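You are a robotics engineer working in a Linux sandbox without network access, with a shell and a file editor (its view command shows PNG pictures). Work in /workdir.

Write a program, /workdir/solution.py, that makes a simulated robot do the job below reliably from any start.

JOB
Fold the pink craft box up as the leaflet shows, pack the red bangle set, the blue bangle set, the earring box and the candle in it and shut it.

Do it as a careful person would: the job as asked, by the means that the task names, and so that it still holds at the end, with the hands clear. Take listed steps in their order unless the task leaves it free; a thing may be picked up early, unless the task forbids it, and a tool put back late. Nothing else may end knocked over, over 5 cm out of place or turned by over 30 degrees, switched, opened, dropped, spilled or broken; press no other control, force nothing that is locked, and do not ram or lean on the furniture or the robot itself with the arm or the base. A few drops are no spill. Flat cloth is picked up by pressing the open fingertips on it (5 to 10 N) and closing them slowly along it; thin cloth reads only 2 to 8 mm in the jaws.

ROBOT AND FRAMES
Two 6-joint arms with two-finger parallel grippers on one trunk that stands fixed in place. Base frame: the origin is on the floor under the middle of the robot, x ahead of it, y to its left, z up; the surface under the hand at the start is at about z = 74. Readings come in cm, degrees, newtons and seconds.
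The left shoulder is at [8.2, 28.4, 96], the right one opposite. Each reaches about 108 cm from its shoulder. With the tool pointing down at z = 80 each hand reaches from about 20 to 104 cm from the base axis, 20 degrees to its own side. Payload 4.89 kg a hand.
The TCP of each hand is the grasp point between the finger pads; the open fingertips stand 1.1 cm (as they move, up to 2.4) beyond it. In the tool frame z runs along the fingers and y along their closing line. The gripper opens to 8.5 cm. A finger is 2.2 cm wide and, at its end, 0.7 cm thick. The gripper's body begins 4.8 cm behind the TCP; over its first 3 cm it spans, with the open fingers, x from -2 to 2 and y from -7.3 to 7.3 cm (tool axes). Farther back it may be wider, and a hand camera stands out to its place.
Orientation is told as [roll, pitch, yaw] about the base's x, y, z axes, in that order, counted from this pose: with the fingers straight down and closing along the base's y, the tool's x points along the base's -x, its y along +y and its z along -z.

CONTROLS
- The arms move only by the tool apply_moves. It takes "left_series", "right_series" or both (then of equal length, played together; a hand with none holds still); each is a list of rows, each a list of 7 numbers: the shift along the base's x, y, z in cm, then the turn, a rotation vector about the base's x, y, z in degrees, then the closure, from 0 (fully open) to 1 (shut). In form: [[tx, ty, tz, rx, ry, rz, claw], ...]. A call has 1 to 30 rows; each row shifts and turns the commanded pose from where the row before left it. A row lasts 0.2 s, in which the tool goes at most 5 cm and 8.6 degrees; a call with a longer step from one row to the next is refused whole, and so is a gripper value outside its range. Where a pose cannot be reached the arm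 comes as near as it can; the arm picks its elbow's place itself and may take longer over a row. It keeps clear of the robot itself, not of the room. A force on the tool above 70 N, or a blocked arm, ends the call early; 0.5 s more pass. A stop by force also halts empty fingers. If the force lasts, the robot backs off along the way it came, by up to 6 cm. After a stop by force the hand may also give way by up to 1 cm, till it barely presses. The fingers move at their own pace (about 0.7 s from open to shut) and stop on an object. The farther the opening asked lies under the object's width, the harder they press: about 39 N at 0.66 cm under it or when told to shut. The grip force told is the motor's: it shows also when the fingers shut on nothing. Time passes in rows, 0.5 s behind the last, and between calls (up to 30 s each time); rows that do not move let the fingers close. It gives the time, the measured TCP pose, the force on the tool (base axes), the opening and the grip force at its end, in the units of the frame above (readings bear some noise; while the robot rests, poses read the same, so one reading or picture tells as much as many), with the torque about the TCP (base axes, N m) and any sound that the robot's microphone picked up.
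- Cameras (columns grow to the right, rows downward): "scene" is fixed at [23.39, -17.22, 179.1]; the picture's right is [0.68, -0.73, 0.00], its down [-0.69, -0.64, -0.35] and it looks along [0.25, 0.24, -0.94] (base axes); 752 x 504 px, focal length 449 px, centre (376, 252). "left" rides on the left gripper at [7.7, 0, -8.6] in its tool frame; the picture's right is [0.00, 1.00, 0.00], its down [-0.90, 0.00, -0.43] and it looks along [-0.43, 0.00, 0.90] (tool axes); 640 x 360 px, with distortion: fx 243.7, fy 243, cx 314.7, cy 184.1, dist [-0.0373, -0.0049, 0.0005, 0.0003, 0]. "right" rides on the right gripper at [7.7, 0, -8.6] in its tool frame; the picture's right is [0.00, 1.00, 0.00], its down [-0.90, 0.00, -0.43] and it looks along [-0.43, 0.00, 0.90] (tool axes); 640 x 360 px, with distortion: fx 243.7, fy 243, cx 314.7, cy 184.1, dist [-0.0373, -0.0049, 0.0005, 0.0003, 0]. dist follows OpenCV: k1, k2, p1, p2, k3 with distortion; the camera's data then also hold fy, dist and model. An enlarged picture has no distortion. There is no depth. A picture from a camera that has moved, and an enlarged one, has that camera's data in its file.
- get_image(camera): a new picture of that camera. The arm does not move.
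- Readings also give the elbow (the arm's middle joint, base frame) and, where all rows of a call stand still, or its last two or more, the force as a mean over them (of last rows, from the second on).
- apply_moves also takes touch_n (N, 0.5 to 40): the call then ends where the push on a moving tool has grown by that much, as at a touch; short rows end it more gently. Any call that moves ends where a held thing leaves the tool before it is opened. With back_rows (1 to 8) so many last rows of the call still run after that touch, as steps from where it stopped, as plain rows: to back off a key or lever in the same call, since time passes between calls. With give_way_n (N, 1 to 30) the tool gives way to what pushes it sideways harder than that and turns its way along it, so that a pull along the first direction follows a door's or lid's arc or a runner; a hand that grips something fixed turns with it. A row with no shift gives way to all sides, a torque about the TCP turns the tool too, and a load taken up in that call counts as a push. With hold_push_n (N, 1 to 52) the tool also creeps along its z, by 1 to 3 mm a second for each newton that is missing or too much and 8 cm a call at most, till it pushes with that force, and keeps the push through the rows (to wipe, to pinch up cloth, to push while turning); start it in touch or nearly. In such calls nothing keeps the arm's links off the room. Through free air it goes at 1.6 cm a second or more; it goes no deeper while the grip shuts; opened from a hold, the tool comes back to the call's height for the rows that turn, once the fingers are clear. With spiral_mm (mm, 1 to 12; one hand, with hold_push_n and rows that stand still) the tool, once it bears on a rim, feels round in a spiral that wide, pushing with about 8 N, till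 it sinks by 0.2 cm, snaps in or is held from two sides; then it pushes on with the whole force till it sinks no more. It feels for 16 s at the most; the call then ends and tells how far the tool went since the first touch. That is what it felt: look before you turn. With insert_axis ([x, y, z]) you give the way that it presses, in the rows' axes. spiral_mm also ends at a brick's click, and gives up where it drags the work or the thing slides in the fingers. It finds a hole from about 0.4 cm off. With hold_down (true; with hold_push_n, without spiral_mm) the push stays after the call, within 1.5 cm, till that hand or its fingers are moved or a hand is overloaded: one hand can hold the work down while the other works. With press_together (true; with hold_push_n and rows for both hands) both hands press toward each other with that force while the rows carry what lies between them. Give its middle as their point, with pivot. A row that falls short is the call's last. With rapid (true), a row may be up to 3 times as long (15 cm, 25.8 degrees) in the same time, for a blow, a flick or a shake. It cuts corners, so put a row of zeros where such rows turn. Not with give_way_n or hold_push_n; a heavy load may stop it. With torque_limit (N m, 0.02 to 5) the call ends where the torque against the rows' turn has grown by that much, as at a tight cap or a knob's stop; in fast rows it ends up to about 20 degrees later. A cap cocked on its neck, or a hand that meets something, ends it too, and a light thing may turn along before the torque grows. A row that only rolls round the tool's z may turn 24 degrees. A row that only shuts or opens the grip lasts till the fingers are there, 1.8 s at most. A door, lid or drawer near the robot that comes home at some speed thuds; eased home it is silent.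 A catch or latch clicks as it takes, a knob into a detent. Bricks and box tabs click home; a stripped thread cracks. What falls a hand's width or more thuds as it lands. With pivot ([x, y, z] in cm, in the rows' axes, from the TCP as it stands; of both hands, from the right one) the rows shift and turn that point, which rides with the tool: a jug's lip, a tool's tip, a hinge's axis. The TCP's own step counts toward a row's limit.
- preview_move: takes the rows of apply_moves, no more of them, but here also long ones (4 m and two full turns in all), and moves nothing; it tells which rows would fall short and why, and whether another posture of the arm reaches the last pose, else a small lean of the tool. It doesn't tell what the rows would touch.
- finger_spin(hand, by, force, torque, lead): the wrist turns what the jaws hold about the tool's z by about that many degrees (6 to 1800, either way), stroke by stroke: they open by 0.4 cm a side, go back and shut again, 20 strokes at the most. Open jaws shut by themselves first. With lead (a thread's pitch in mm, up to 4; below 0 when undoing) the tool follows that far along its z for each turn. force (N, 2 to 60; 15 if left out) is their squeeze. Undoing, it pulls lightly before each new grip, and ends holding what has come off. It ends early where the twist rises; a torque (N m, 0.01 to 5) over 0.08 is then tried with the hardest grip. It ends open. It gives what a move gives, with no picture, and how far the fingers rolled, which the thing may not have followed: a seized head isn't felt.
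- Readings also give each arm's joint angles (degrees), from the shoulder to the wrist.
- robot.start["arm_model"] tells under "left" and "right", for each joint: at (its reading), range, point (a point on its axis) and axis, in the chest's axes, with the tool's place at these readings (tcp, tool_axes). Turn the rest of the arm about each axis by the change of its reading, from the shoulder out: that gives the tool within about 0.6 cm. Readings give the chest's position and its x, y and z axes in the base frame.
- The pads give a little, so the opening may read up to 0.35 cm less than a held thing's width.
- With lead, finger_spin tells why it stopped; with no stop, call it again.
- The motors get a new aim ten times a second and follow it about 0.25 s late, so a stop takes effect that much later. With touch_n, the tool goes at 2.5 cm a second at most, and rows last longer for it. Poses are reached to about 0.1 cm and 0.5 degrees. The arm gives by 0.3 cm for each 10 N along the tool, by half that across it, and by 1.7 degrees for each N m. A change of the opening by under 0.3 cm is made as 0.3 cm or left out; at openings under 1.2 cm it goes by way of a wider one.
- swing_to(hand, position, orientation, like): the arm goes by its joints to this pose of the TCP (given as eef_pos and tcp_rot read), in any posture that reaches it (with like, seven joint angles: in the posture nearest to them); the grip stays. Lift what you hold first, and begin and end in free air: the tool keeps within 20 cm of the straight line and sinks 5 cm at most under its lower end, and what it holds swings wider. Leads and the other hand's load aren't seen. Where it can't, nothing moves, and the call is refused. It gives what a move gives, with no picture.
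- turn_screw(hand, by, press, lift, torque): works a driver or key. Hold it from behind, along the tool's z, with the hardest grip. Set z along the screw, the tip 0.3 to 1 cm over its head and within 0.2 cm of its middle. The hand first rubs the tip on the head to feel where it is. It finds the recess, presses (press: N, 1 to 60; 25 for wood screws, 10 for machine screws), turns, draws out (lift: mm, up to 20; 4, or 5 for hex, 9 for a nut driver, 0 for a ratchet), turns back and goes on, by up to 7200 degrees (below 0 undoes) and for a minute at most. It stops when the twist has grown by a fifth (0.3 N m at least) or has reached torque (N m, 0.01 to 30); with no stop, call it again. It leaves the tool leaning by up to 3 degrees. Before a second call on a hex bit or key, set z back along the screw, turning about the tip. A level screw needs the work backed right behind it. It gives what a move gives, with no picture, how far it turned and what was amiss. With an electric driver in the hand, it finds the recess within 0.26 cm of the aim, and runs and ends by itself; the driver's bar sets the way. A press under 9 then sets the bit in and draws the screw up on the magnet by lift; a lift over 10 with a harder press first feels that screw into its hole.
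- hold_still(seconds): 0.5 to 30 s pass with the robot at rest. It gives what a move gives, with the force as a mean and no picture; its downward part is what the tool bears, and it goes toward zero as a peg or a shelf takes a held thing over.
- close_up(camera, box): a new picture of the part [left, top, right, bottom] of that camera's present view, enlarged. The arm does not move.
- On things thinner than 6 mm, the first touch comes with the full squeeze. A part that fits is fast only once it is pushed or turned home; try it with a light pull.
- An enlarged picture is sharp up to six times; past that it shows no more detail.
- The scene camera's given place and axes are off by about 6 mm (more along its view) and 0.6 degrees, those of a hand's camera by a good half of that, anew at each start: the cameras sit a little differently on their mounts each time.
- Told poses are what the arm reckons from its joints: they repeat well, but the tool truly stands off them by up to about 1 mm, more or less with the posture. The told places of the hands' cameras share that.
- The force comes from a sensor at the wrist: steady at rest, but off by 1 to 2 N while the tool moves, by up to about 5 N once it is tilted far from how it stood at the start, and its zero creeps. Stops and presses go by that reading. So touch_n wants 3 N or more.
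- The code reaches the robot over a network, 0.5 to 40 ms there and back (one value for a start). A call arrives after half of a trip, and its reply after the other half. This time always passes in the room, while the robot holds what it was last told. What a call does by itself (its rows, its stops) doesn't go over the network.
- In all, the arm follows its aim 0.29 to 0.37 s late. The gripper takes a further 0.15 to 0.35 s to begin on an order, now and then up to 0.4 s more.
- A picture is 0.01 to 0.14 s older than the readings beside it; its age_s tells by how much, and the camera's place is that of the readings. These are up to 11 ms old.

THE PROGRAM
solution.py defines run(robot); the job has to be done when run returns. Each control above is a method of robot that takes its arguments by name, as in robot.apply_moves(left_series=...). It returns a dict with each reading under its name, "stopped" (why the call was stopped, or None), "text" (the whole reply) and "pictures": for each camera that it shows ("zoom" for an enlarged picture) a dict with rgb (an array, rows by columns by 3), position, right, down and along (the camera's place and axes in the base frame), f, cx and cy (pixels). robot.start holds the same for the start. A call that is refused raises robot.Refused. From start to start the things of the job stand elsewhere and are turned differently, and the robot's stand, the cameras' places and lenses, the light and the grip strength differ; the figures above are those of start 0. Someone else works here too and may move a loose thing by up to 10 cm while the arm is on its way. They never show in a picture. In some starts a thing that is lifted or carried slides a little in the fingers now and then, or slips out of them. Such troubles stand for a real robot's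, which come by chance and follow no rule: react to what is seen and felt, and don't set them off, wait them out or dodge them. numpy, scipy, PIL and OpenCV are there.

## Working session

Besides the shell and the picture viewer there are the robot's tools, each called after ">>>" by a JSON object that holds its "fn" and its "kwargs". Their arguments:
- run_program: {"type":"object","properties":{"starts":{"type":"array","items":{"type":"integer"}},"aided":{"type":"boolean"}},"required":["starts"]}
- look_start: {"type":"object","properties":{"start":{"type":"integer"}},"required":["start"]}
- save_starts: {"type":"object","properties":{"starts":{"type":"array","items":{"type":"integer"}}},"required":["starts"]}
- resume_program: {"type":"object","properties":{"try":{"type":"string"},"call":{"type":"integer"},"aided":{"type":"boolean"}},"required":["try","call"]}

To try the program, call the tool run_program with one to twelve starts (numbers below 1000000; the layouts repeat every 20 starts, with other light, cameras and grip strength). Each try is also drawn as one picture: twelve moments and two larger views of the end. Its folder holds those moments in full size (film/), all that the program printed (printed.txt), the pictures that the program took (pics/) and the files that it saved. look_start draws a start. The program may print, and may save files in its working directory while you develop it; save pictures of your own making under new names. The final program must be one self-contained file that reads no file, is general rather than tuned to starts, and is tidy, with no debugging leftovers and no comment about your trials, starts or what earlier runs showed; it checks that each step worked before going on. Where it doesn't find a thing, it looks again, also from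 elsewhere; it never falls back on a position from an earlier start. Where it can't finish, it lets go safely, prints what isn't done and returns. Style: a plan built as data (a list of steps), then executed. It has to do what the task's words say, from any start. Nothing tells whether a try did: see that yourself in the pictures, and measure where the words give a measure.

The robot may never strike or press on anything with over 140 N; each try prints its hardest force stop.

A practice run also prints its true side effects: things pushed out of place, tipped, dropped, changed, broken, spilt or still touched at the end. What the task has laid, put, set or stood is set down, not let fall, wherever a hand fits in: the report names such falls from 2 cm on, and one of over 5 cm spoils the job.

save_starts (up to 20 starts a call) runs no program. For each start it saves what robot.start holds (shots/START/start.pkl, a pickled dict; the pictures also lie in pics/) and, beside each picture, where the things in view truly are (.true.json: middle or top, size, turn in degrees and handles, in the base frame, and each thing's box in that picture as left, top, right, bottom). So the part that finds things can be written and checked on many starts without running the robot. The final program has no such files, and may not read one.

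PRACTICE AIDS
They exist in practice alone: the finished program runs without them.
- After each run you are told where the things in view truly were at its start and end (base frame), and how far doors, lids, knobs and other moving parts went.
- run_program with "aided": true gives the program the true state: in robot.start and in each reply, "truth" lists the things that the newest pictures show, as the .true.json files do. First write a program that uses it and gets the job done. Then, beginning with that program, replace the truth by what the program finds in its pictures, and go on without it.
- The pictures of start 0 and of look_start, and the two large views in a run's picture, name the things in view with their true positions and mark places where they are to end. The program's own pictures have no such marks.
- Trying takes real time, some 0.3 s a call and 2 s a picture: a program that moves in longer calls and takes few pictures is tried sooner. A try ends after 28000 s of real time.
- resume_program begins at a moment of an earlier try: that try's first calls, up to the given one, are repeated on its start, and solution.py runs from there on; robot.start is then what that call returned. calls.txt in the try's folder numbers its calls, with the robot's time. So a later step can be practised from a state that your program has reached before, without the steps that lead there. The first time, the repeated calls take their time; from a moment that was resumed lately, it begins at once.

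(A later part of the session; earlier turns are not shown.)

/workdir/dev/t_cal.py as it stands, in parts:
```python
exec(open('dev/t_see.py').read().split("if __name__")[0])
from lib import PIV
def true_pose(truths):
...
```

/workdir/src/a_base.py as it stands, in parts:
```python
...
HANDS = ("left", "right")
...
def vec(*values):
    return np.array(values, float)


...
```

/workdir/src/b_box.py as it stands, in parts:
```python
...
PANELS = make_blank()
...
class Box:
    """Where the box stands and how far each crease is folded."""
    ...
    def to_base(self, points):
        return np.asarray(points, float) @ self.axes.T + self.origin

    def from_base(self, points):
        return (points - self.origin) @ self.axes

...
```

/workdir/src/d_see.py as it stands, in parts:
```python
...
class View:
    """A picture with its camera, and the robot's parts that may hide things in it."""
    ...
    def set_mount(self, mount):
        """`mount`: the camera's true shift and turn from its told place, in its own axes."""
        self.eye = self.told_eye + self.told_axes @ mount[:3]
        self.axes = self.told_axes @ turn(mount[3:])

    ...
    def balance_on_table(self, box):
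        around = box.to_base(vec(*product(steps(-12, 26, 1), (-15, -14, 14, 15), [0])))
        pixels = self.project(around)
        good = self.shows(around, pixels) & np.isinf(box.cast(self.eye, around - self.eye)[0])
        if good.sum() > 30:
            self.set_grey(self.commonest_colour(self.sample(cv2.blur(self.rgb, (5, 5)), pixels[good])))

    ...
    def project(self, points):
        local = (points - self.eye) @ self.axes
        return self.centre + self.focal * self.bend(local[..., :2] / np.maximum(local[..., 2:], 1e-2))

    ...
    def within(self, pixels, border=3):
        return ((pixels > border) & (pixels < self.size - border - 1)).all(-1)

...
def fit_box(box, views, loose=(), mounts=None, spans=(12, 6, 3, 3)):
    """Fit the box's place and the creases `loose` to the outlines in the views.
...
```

View /tmp/m.png

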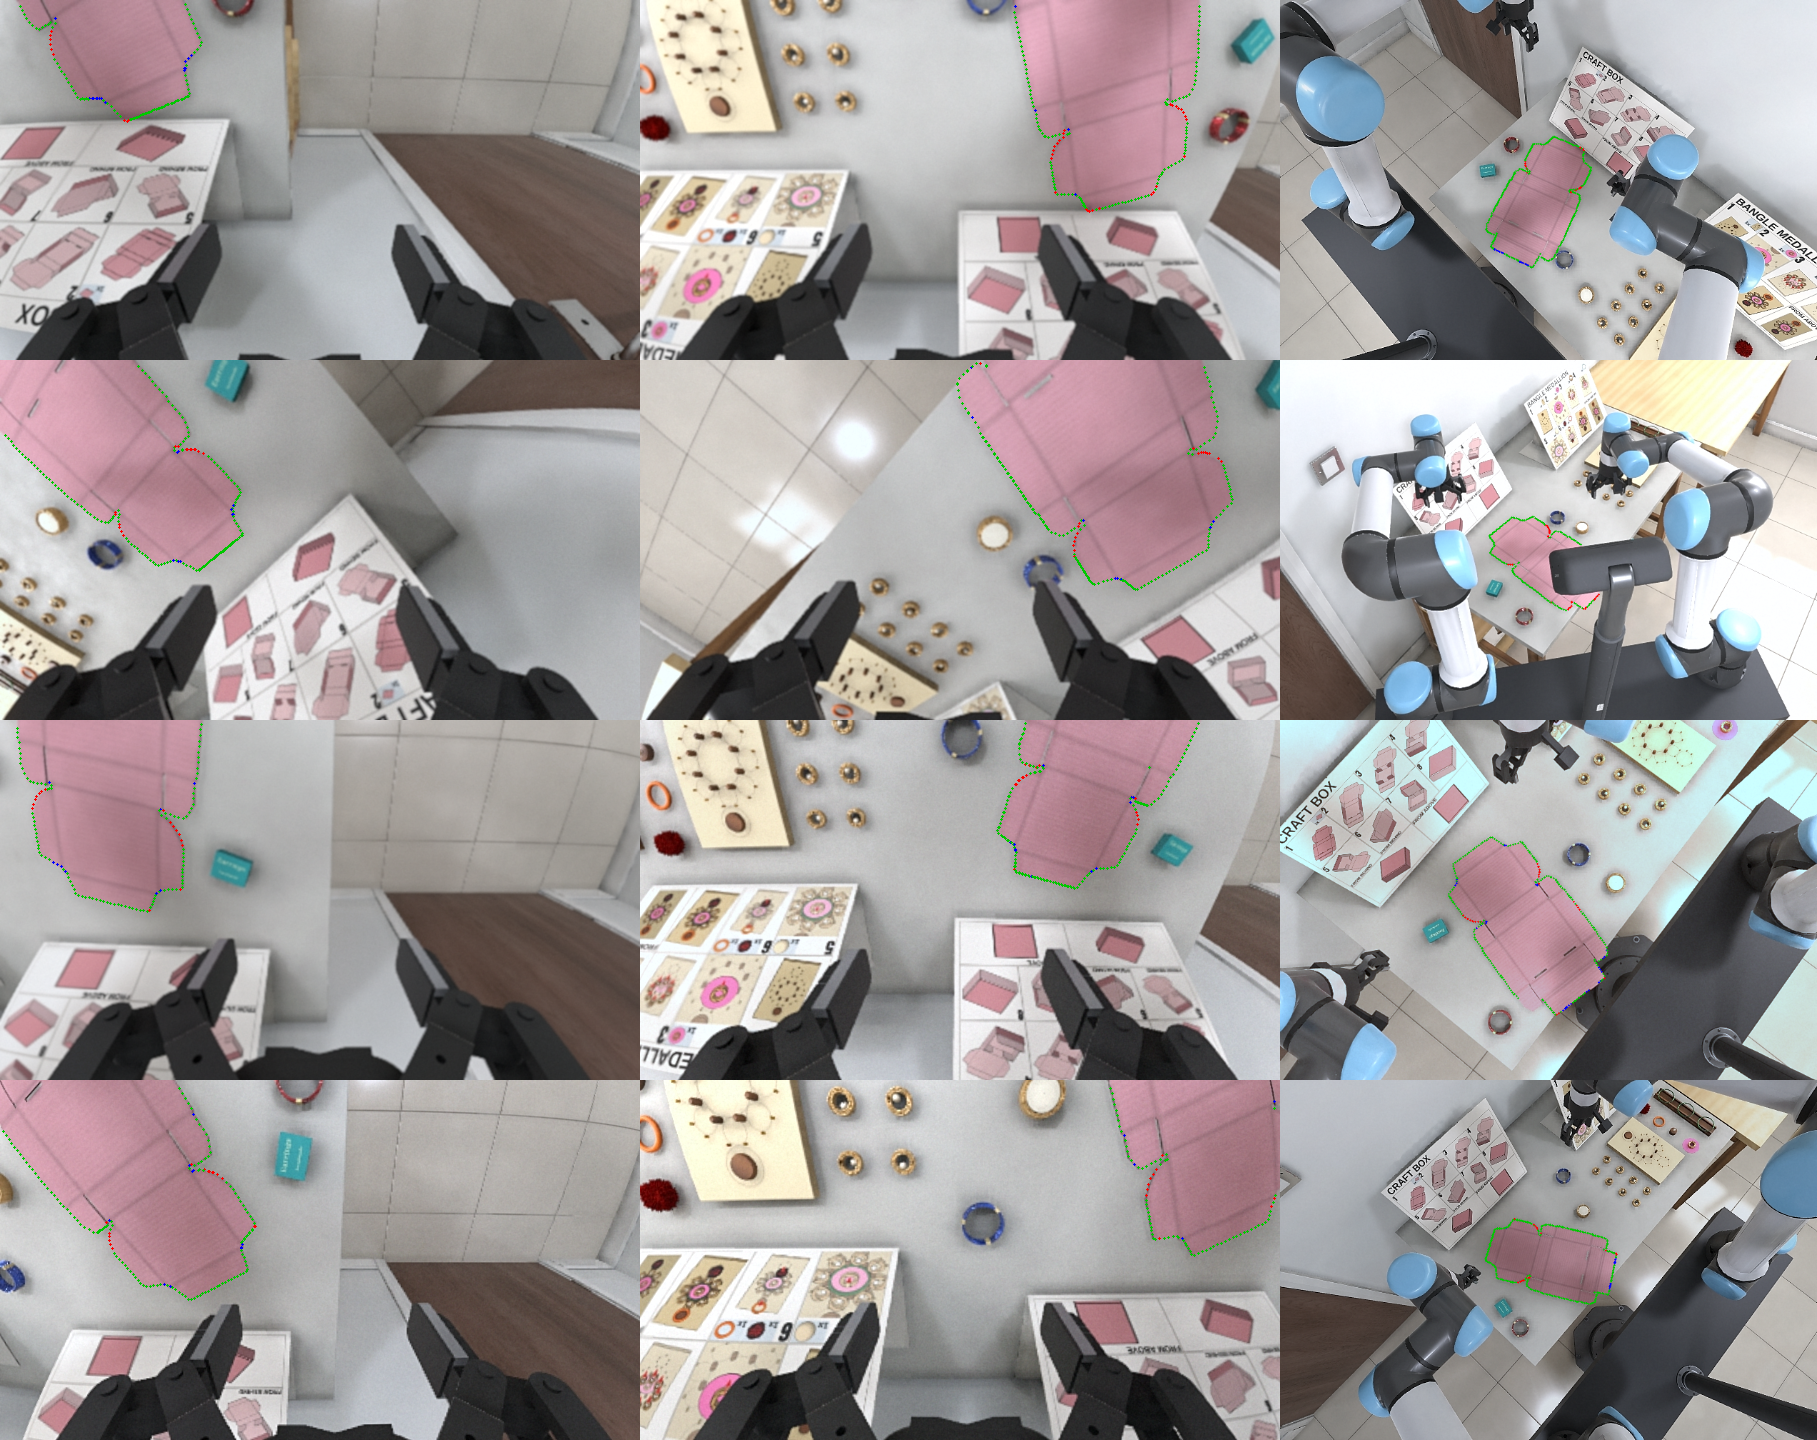

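```bash
cd /workdir; sed -i 's/^from lib import PIV/sys.path.insert(0,"dev"); from lib import PIV/' dev/t_cal.py; python dev/t_cal.py
```

```text
runs/029_start10 [-0.07 -0.01  0.15 -0.06] [0.92 0.88 0.88 0.9  0.92 0.84] [223 106 142 231 107 148] {'left': array([-0.02,  0.43, -0.15, -0.15, -0.16,  0.14]), 'right': array([ 0.16,  0.15, -0.48,  0.19,  0.1 , -0.04])} 0.8
    [0.1  0.03 0.12]
runs/029_start14 [-0.01 -0.09  0.23 -0.18] [0.86 0.9  0.83 0.92 0.96 0.83] [219 122 141 233 137 143] {'left': array([-0.15, -0.12,  0.27, -0.07,  0.23, -0.32]), 'right': array([ 0.21, -0.24,  0.33,  0.14,  0.16, -0.29])} 0.45
    [0.05 0.08 0.08]
runs/029_start17 [ 0.07  0.12 -0.31  0.07] [0.89 0.83 0.83 0.89 0.82 0.84] [219 101 135 218  97 137] {'left': array([ 0.26,  0.23,  0.45, -0.21, -0.23,  0.34]), 'right': array([-0.11,  0.32,  0.37,  0.2 , -0.  ,  0.58])} 0.49
    [0.12 0.07 0.14]
runs/029_start3 [ 0.07  0.01 -0.02 -0.17] [0.9  0.91 0.86 0.89 0.98 0.85] [219 105 148 226 123 144] {'left': array([-0.09,  0.21, -0.79, -0.08,  0.01,  0.08]), 'right': array([-0.04, -0.08,  0.24, -0.08,  0.24,  0.01])} 0.5
    [0.07 0.07 0.08]
runs/029_start4 [-0.07 -0.09  0.6  -0.16] [0.86 0.91 0.85 0.89 0.87 0.82] [218 124 150 226 103 144] {'left': array([ 0.32, -0.31, -0.06, -0.1 ,  0.23, -0.43]), 'right': array([-0.02,  0.27, -0.39,  0.2 ,  0.36, -0.04])} 0.65
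    [0.07 0.08 0.14]
runs/029_start7 [ 0.1   0.03 -0.17 -0.18] [0.92 0.84 0.86 0.88 0.92 0.83] [228 103 146 219 117 140] {'left': array([-0.1 ,  0.07, -0.03, -0.1 , -0.08,  0.27]), 'right': array([ 0.35, -0.02,  0.27,  0.28,  0.15,  0.28])} 0.66
    [0.09 0.04 0.09]
back wall [1.0, -0.0] 71 0.077 zoom 0.161
flap [0.3, -1.0] 146 -0.022 zoom -0.003
flap [0.3, 1.0] 146 -0.023 zoom -0.013
flap [1.0, -0.0] 480 0.01 zoom 0.014
front wall [-1.0, 0.0] 71 0.019 zoom 0.022
inner wall [-1.0, 0.0] 588 0.069 zoom 0.062
inner wall [-0.1, -1.0] 220 -0.012 zoom -0.001
inner wall [-0.1, 1.0] 219 -0.023 zoom -0.012
left back ear [0.0, -1.0] 42 -0.108 zoom -0.1
left back ear [0.0, 1.0] 94 0.008 zoom 0.068
left back ear [0.5, 0.9] 54 0.001 zoom 0.03
left back ear [1.0, -0.0] 127 0.005 zoom 0.024
left front ear [-1.0, 0.0] 154 0.044 zoom 0.049
left front ear [-0.5, 0.9] 89 0.024 zoom 0.083
left front ear [-0.0, -1.0] 48 -0.073 zoom -0.056
left front ear [-0.0, 1.0] 126 0.041 zoom 0.102
left side [0.0, 1.0] 615 -0.029 zoom 0.017
left side [1.0, -0.0] 24 0.14 zoom 0.146
left wing [-0.9, 0.3] 92 0.027 zoom 0.014
left wing [-0.7, 0.7] 115 -0.163 zoom -0.129
left wing [-0.4, 0.9] 74 -0.201 zoom -0.123
left wing [-0.0, 1.0] 234 -0.031 zoom 0.012
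left wing [0.9, 0.3] 150 0.052 zoom 0.061
lid [0.0, -1.0] 81 0.122 zoom 0.19
lid [0.0, 1.0] 78 0.094 zoom 0.161
lid [1.0, -0.0] 51 0.132 zoom 0.192
right back ear [-0.0, -1.0] 93 0.021 zoom 0.076
right back ear [-0.0, 1.0] 42 -0.115 zoom -0.11
right back ear [0.5, -0.9] 54 -0.01 zoom 0.068
right back ear [1.0, 0.0] 141 -0.015 zoom 0.048
right front ear [-1.0, -0.0] 166 0.064 zoom 0.025
right front ear [-0.5, -0.9] 90 0.004 zoom 0.032
right front ear [0.0, -1.0] 125 0.023 zoom -0.195
right front ear [0.0, 1.0] 48 -0.057 zoom -0.067
right side [-0.0, -1.0] 615 -0.033 zoom 0.003
right wing [-0.9, -0.3] 92 0.042 zoom 0.063
right wing [-0.7, -0.7] 128 -0.154 zoom -0.134
right wing [-0.4, -0.9] 100 -0.181 zoom -0.163
right wing [0.0, -1.0] 267 -0.02 zoom 0.025
right wing [0.9, -0.3] 161 0.031 zoom 0.078
wall top [-0.0, -1.0] 44 -0.027 zoom 0.016
wall top [-0.0, 1.0] 44 -0.032 zoom 0.043
```

View /tmp/z.png

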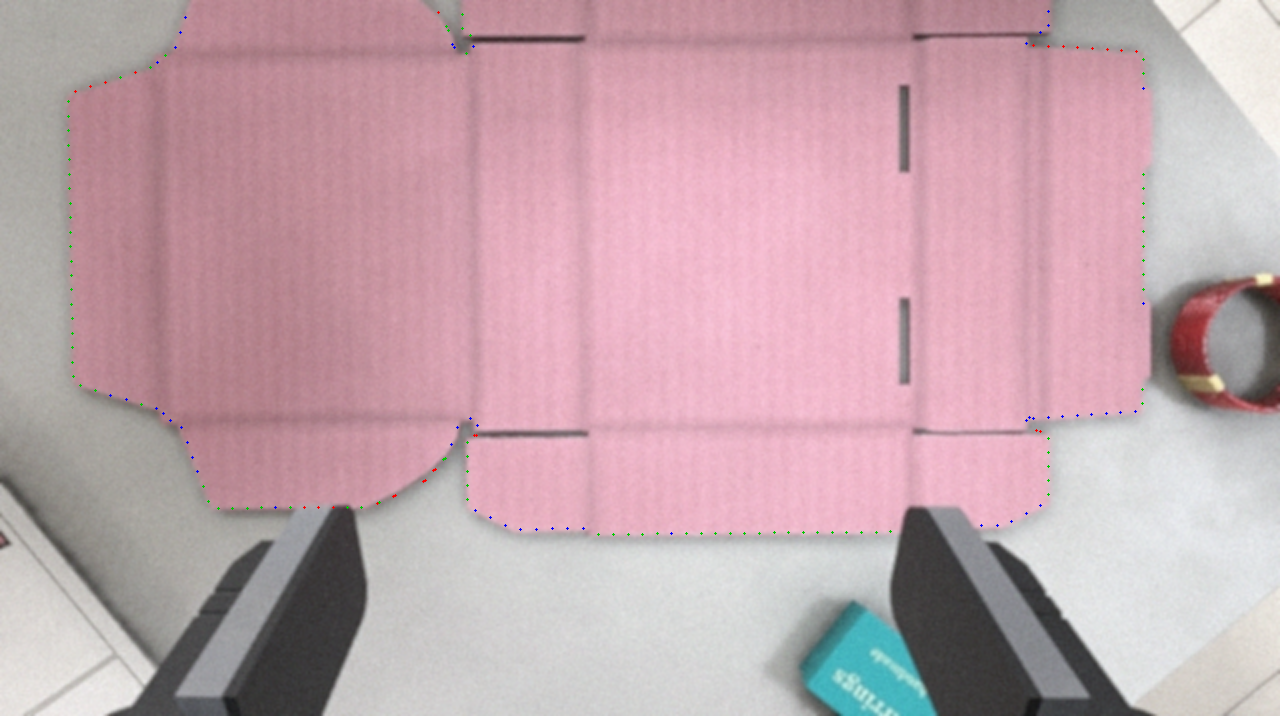

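```bash
cd /workdir; cat > dev/t_rect.py <<'EOF'
exec(open('dev/t_cal.py').read().split("res={}")[0])
acc=0;cnt=0
us=np.arange(-18,30,.025); ws=np.arange(14,-14,-.025); G=np.stack([*np.meshgrid(us,ws),np.full((len(ws),len(us)),.3)],-1)
cs={}
for d in sorted(glob.glob('runs/029*')):
    data=pickle.load(open(d+'/survey.pkl','rb')); tp=true_pose([x[3] for x in data])
    vs=[View(c,p,np.zeros(6),b) for c,p,b,_ in data if c!='scene']
    zs=[v for v in vs if not any(v.dist)]; vs=[v for v in vs if any(v.dist)]
    box=Box(*tp)
    for v in vs+zs: v.balance_on_table(box)
    m={c:np.zeros(6) for c in HANDS}; b,sh,ag=fit_box(box,vs,mounts=m)
    for x in data:
        for t in x[3]:
            if t['name'].startswith('pink craft box') and 'centre' in t: cs.setdefault(t['name'],{})[d]=b.from_base(vec(*t['centre']))[:2]
    for v in zs:
        v.set_mount(m[v.camera]); b1=fit_box(b,[v])[0]; px=v.project(b1.to_base(G)); ok=v.within(px)
        im=cv2.remap(v.colour,px.astype(np.float32),None,cv2.INTER_LINEAR); ok&=im.max(-1)>90
        acc=acc+im*ok[...,None]; cnt=cnt+ok
for k in cs: print(k,np.mean(list(cs[k].values()),0),np.std(list(cs[k].values()),0),len(cs[k]))
im=(acc/np.maximum(cnt,1)[...,None])[...,::-1].clip(0,255).astype(np.uint8).copy()
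for n,p in PANELS.items(): cv2.polylines(im,[np.round(np.c_[(p.outline[:,0]+18)*40,(14-p.outline[:,1])*40]).astype(np.int32)],True,(0,150,0),1)
cv2.imwrite('/tmp/z.png',im)
g=acc/np.maximum(cnt,1)[...,None]; t=g[...,0]-g[...,1]; t=(t+t[::-1])/2
for u in np.arange(12.3,17.6,.4):
    col=t[:280,int((u+18)*40)]; k=np.argmax(col[(80 if u>12.2 else 0):]>25)+80; print(round(u,1),round(14-k/40,2),end='; ')
EOF
python dev/t_rect.py
```

```text
pink craft box [-0.02  0.  ] [0.1  0.07] 6
pink craft box right front ear [ -9.7 -10.4] [0.05 0.11] 6
pink craft box right side [ -0.03 -10.45] [0.06 0.06] 6
pink craft box left back ear [ 9.34 10.36] [0.12 0.04] 6
pink craft box left side [ 0.  10.4] [0.13 0.05] 6
pink craft box back wall [ 9.4  -0.03] [0.09 0.04] 6
pink craft box left lid wing [18.58  9.33] [0.12 0.05] 6
pink craft box left front ear [-9.68 10.4 ] [0.11 0.09] 6
pink craft box lid [18.29 -0.04] [0.08 0.05] 6
pink craft box front wall [-9.44 -0.02] [0.07 0.08] 6
pink craft box wall top [-12.05  -0.01] [0.07 0.11] 6
pink craft box inner wall [-14.58  -0.03] [0.08 0.13] 6
pink craft box right back ear [  9.34 -10.45] [0.05 0.07] 6
pink craft box right lid wing [18.55 -9.45] [0.05 0.06] 6
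pink craft box lid flap [26.88 -0.31] [0. 0.] 1
12.3 7.88; 12.7 8.82; 13.1 9.32; 13.5 9.7; 13.9 10.02; 14.3 10.3; 14.7 10.58; 15.1 10.8; 15.5 11.0; 15.9 11.2; 16.3 11.38; 16.7 11.42; 17.1 11.35; 17.5 10.82; 
```

View /tmp/z.png

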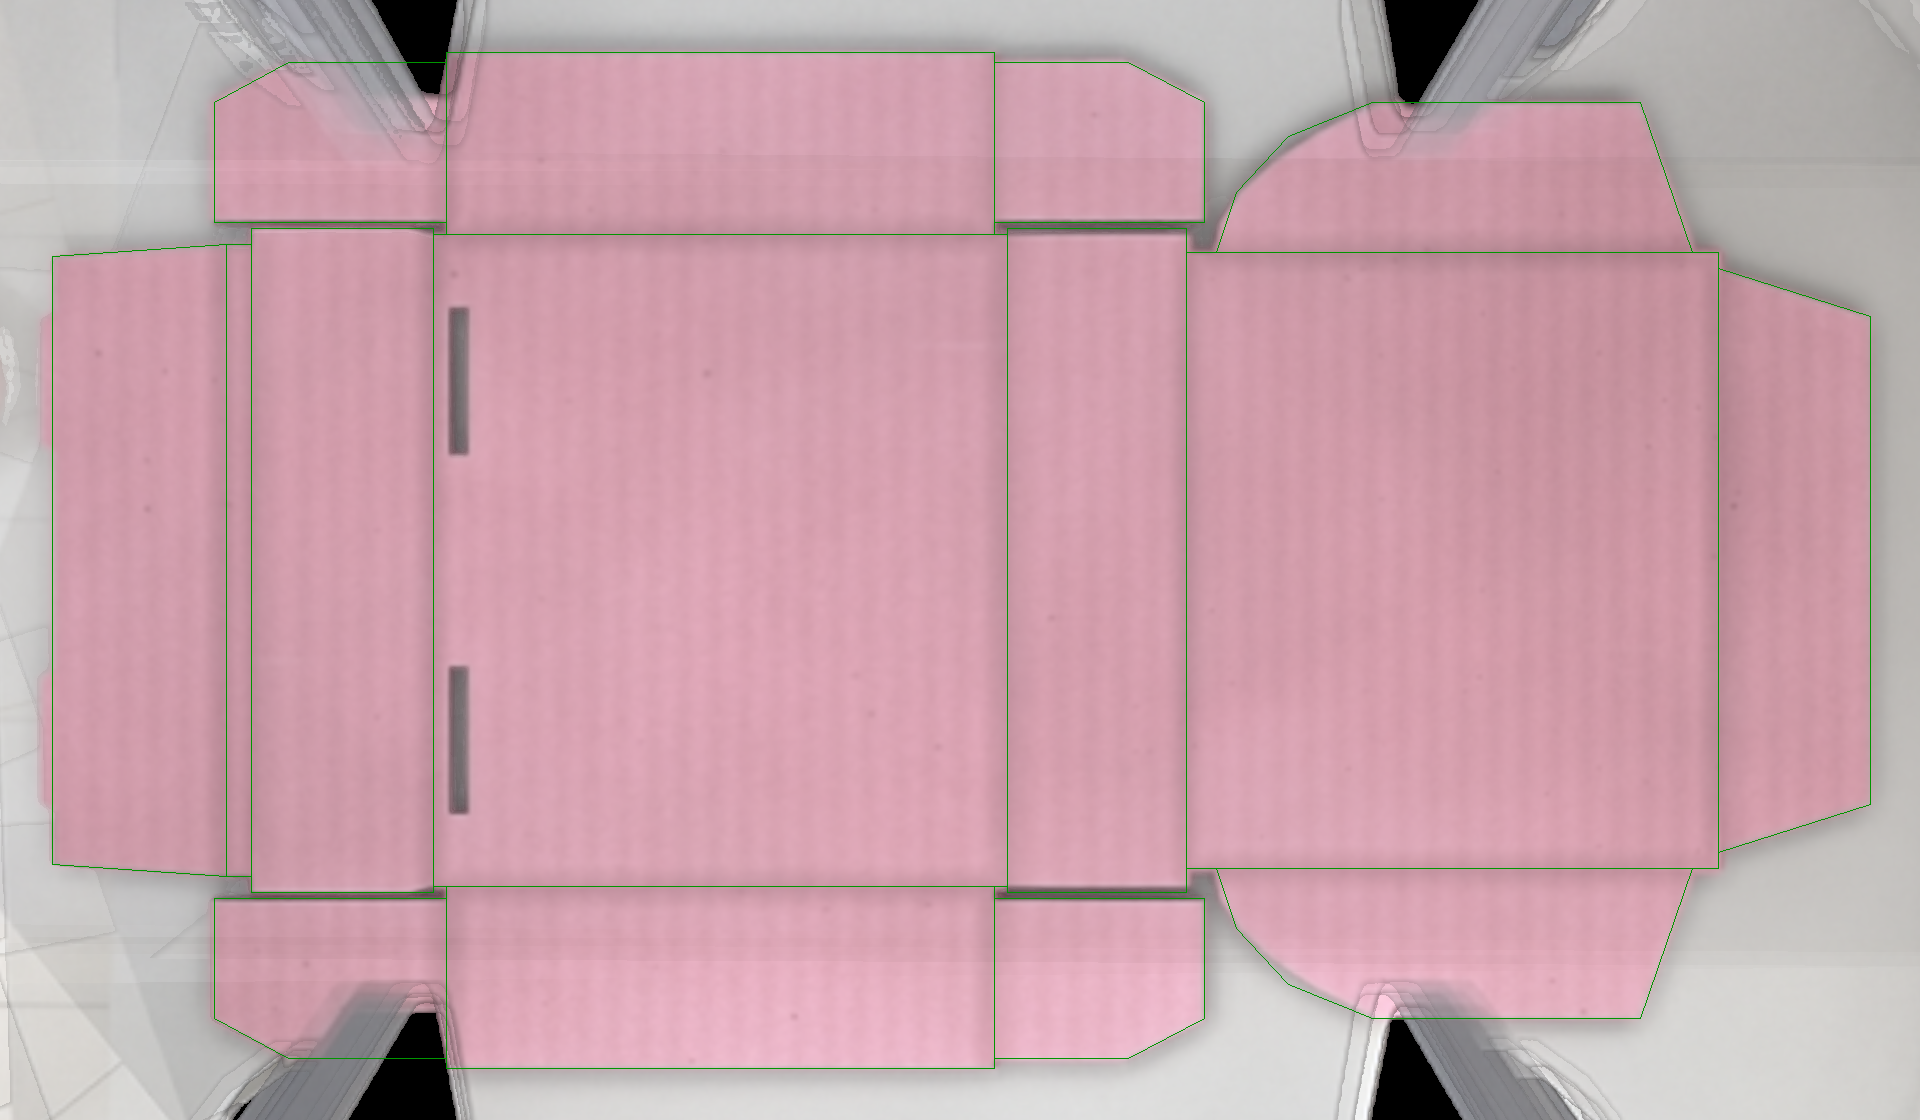

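```bash
cd /workdir; ls; wc -l src/*.py dev/*; cat src/a_base.py src/b_box.py
```

```text
dev
geo.py
pics
rect.py
runs
shots
solution.py
src
start0
summ.py
   62 src/a_base.py
  150 src/b_box.py
   95 src/c_arm.py
  197 src/d_see.py
   76 src/e_move.py
   90 src/f_job.py
   25 dev/e1.py
   23 dev/e10.py
   17 dev/e11.py
   21 dev/e12.py
   26 dev/e13.py
   18 dev/e14.py
   33 dev/e2.py
   36 dev/e3.py
   22 dev/e4.py
   13 dev/e5.py
   31 dev/e6.py
   44 dev/e7.py
   22 dev/e8.py
   11 dev/e9.py
  230 dev/lib.py
    2 dev/mk.sh
   12 dev/mont.py
    3 dev/p.sh
   15 dev/rect.py
   17 dev/t_arm.py
   34 dev/t_cal.py
   25 dev/t_rect.py
   23 dev/t_see.py
   28 dev/top.py
   32 dev/x1.py
 1433 total
"""Fold the pink mailer box, pack the four gifts in it and shut it.

Lengths are in cm, angles in degrees. The box frame has its origin on the table under the
middle of the box's floor, u towards the lid, v to the left and z up.
"""
from collections import namedtuple
from itertools import product

import cv2
import numpy as np
from scipy.spatial.transform import Rotation

U, V, Z = np.eye(3)
HANDS = ("left", "right")
SIDE = {"left": 1, "right": -1}
OTHER = {"left": "right", "right": "left"}
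TABLE_GUESS = 74.0


class Trouble(Exception):
    """A step did not work out."""


def vec(*values):
    return np.array(values, float)


def norm(v):
    return np.linalg.norm(v, axis=-1)


def unit(v):
    return v / norm(v)[..., None]


def sin(angle):
    return np.sin(np.radians(angle))


def cos(angle):
    return np.cos(np.radians(angle))


def wrap(angle):
    return (angle + 180) % 360 - 180


def turn(rotvec):
    return Rotation.from_rotvec(rotvec, degrees=True).as_matrix()


def steps(first, last, step):
    """Evenly spaced values from first to last, at most step apart."""
    return np.linspace(first, last, int(np.ceil(abs(last - first) / step - 1e-9)) + 1)


def arc(hinge, out, radius, angle, off=0.0):
    """Point on a panel that lay along `out` and is raised by `angle`; `off` its outer face."""
    along, normal = cos(angle) * out + sin(angle) * Z, sin(angle) * out - cos(angle) * Z
    return hinge + radius * along + off * normal


# ----------------------------------------------------------------------------- the box
# The blank is a tree of flat panels. Each is given by its parent, a point on its crease,
# the way it points from there when flat, and its outline (anticlockwise) on the flat blank.

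CARD = 0.3
Panel = namedtuple("Panel", "parent hinge out outline length normals offsets pink")


def make_panel(parent, hinge, out, outline, creases=(0,)):
    """`creases` numbers the sides of the outline that are folds rather than cut edges."""
    outline = np.array(outline, float)
    sides = np.roll(outline, -1, 0) - outline
    normals = unit(np.stack([sides[:, 1], -sides[:, 0], 0 * sides[:, 0]], 1))
    normals *= np.sign(((outline - outline.mean(0)) * normals[:, :2]).sum(1))[:, None]
    offsets = (normals[:, :2] * outline).sum(1)
    pink = [k in creases for k in range(len(outline))] + [True, True]
    hinge = vec(*hinge, CARD / 2)
    return Panel(parent, hinge, out, outline, ((outline - hinge[:2]) @ out[:2]).max(),
                 np.vstack([normals, Z, -Z]), np.r_[offsets, CARD, 0], np.array(pink))


def strip(u0, u1, half0, half1=None):
    half1 = half1 or half0
    return [(u0, half0), (u0, -half0), (u1, -half1), (u1, half1)]


def make_blank():
    panels = {
        "floor": make_panel(None, (0, 0), U, strip(-7.17, 7.17, 8.15), (0, 1, 2, 3)),
        "front wall": make_panel("floor", (-7.17, 0), -U, strip(-7.17, -11.72, 8.3), (0, 2)),
        "wall top": make_panel("front wall", (-11.72, 0), -U, strip(-11.72, -12.35, 7.9), (0, 2)),
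        "inner wall": make_panel("wall top", (-12.35, 0), -U, strip(-12.35, -16.7, 7.9, 7.6)),
        "back wall": make_panel("floor", (7.17, 0), U, strip(7.17, 11.66, 8.3), (0, 2)),
        "lid": make_panel("back wall", (11.66, 0), U, strip(11.66, 24.95, 7.7), (0, 1, 2, 3)),
        "flap": make_panel("lid", (24.95, 0), U, strip(24.95, 28.75, 7.3, 6.1))}
    for name, s in SIDE.items():
        def mirror(*points):
            return [(u, s * v) for u, v in points]
        side = name + " side"
        panels[side] = make_panel("floor", (0, s * 8.15), s * V, mirror(
            (-6.85, 8.15), (6.85, 8.15), (6.85, 12.7), (-6.85, 12.7)), (0, 1, 3))
        panels[name + " front ear"] = make_panel(side, (-6.85, s * 8.15), -U, mirror(
            (-6.85, 12.45), (-6.85, 8.45), (-12.65, 8.45), (-12.65, 11.45), (-10.8, 12.45)))
        panels[name + " back ear"] = make_panel(side, (6.85, s * 8.15), U, mirror(
            (6.85, 12.45), (6.85, 8.45), (12.1, 8.45), (12.1, 11.45), (10.2, 12.45)))
        panels[name + " wing"] = make_panel("lid", (18.3, s * 7.7), s * V, mirror(
            (24.3, 7.7), (12.4, 7.7), (12.9, 9.2), (14.2, 10.6), (16.3, 11.45), (23, 11.45)))
    return panels


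PANELS = make_blank()


def outline_points(spacing):
    """Points along all edges of both faces of each panel, with the edges' directions."""
    found = {}
    for name, panel in PANELS.items():
        rows = []
        for a, b, out in zip(panel.outline, np.roll(panel.outline, -1, 0), panel.normals):
            count = int(norm(b - a) / spacing)
            rows += [(*(a + (b - a) * (k + 0.5) / count), z, *out) for k in range(count) for z in (0, CARD)]
        found[name] = np.array(rows)
    return found


def face_points(spacing):
    """Points spread over the middle plane of each panel."""
    found = {}
    for name, panel in PANELS.items():
        low, high = panel.outline.min(0) + 0.3, panel.outline.max(0) - 0.3
        grid = vec(*product(steps(low[0], high[0], spacing), steps(low[1], high[1], spacing), [CARD / 2]))
        found[name] = grid[(grid @ panel.normals.T < panel.offsets).all(1)]
    return found


EDGE_POINTS, FACE_POINTS = outline_points(0.6), face_points(1.5)


class Box:
    """Where the box stands and how far each crease is folded."""

    def __init__(self, x, y, heading, table, angles=None):
        self.x, self.y, self.heading, self.table = x, y, heading, table
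        self.angles = dict(angles or dict.fromkeys(PANELS, 0.0))

    def but(self, angles=(), shift=(0, 0, 0, 0)):
        return Box(*(vec(self.x, self.y, self.heading, self.table) + shift), {**self.angles, **dict(angles)})

    @property
    def origin(self):
        return vec(self.x, self.y, self.table)

    @property
    def axes(self):
        return turn(self.heading * Z)

    def to_base(self, points):
        return np.asarray(points, float) @ self.axes.T + self.origin

    def from_base(self, points):
        return (points - self.origin) @ self.axes

    def poses(self, ways):
        """Hand poses given in the box frame, in the base frame."""
        poses = np.array(ways, float).reshape(-1, 7)
        poses[:, :3] = self.to_base(poses[:, :3])
        poses[:, 3:5] = poses[:, 3:5] @ self.axes[:2, :2].T
        poses[:, 5] += self.heading
        return poses

    def frames(self):
        """For each panel, the turn and shift that take it from the flat blank to its place."""
        folds = turn([np.cross(p.out, Z) * self.angles[name] for name, p in PANELS.items()])
        frames = {None: (self.axes, self.origin)}
        for fold, (name, panel) in zip(folds, PANELS.items()):
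            axes, shift = frames[panel.parent]
            frames[name] = axes @ fold, shift + axes @ (panel.hinge - fold @ panel.hinge)
        del frames[None]
        return frames

    def place(self, points):
        return np.vstack([points[name][:, :3] @ axes.T + shift for name, (axes, shift) in self.frames().items()])

    def balls(self):
        """Small balls on the parts of the box that stand up."""
        points = self.place(FACE_POINTS)
        points = points[points[:, 2] > self.table + 1]
        return np.c_[points, np.full(len(points), 0.4)]

    def cast(self, eye, rays, names=PANELS):
        """For each ray, how far off it meets the card (or inf), and whether that is pink there."""
        depth, pink = np.full(len(rays), np.inf), np.zeros(len(rays), bool)
        frames = self.frames()
        for name in names:
            (axes, shift), panel = frames[name], PANELS[name]
            normals = panel.normals @ axes.T
            slope = normals @ rays.T + 1e-12
            reach = (panel.offsets - normals @ (eye - shift))[:, None] / slope
            entry = np.where(slope < 0, reach, 0)
            near = entry.max(0)
            hit = (near < np.where(slope > 0, reach, np.inf).min(0)) & (near < depth) & (near > 0)
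            depth[hit], pink[hit] = near[hit], panel.pink[entry[:, hit].argmax(0)]
        return depth, pink


def carried_by(name):
    """The panel and all that hang on it."""
    return [name] + [n for child, p in PANELS.items() if p.parent == name for n in carried_by(child)]
```

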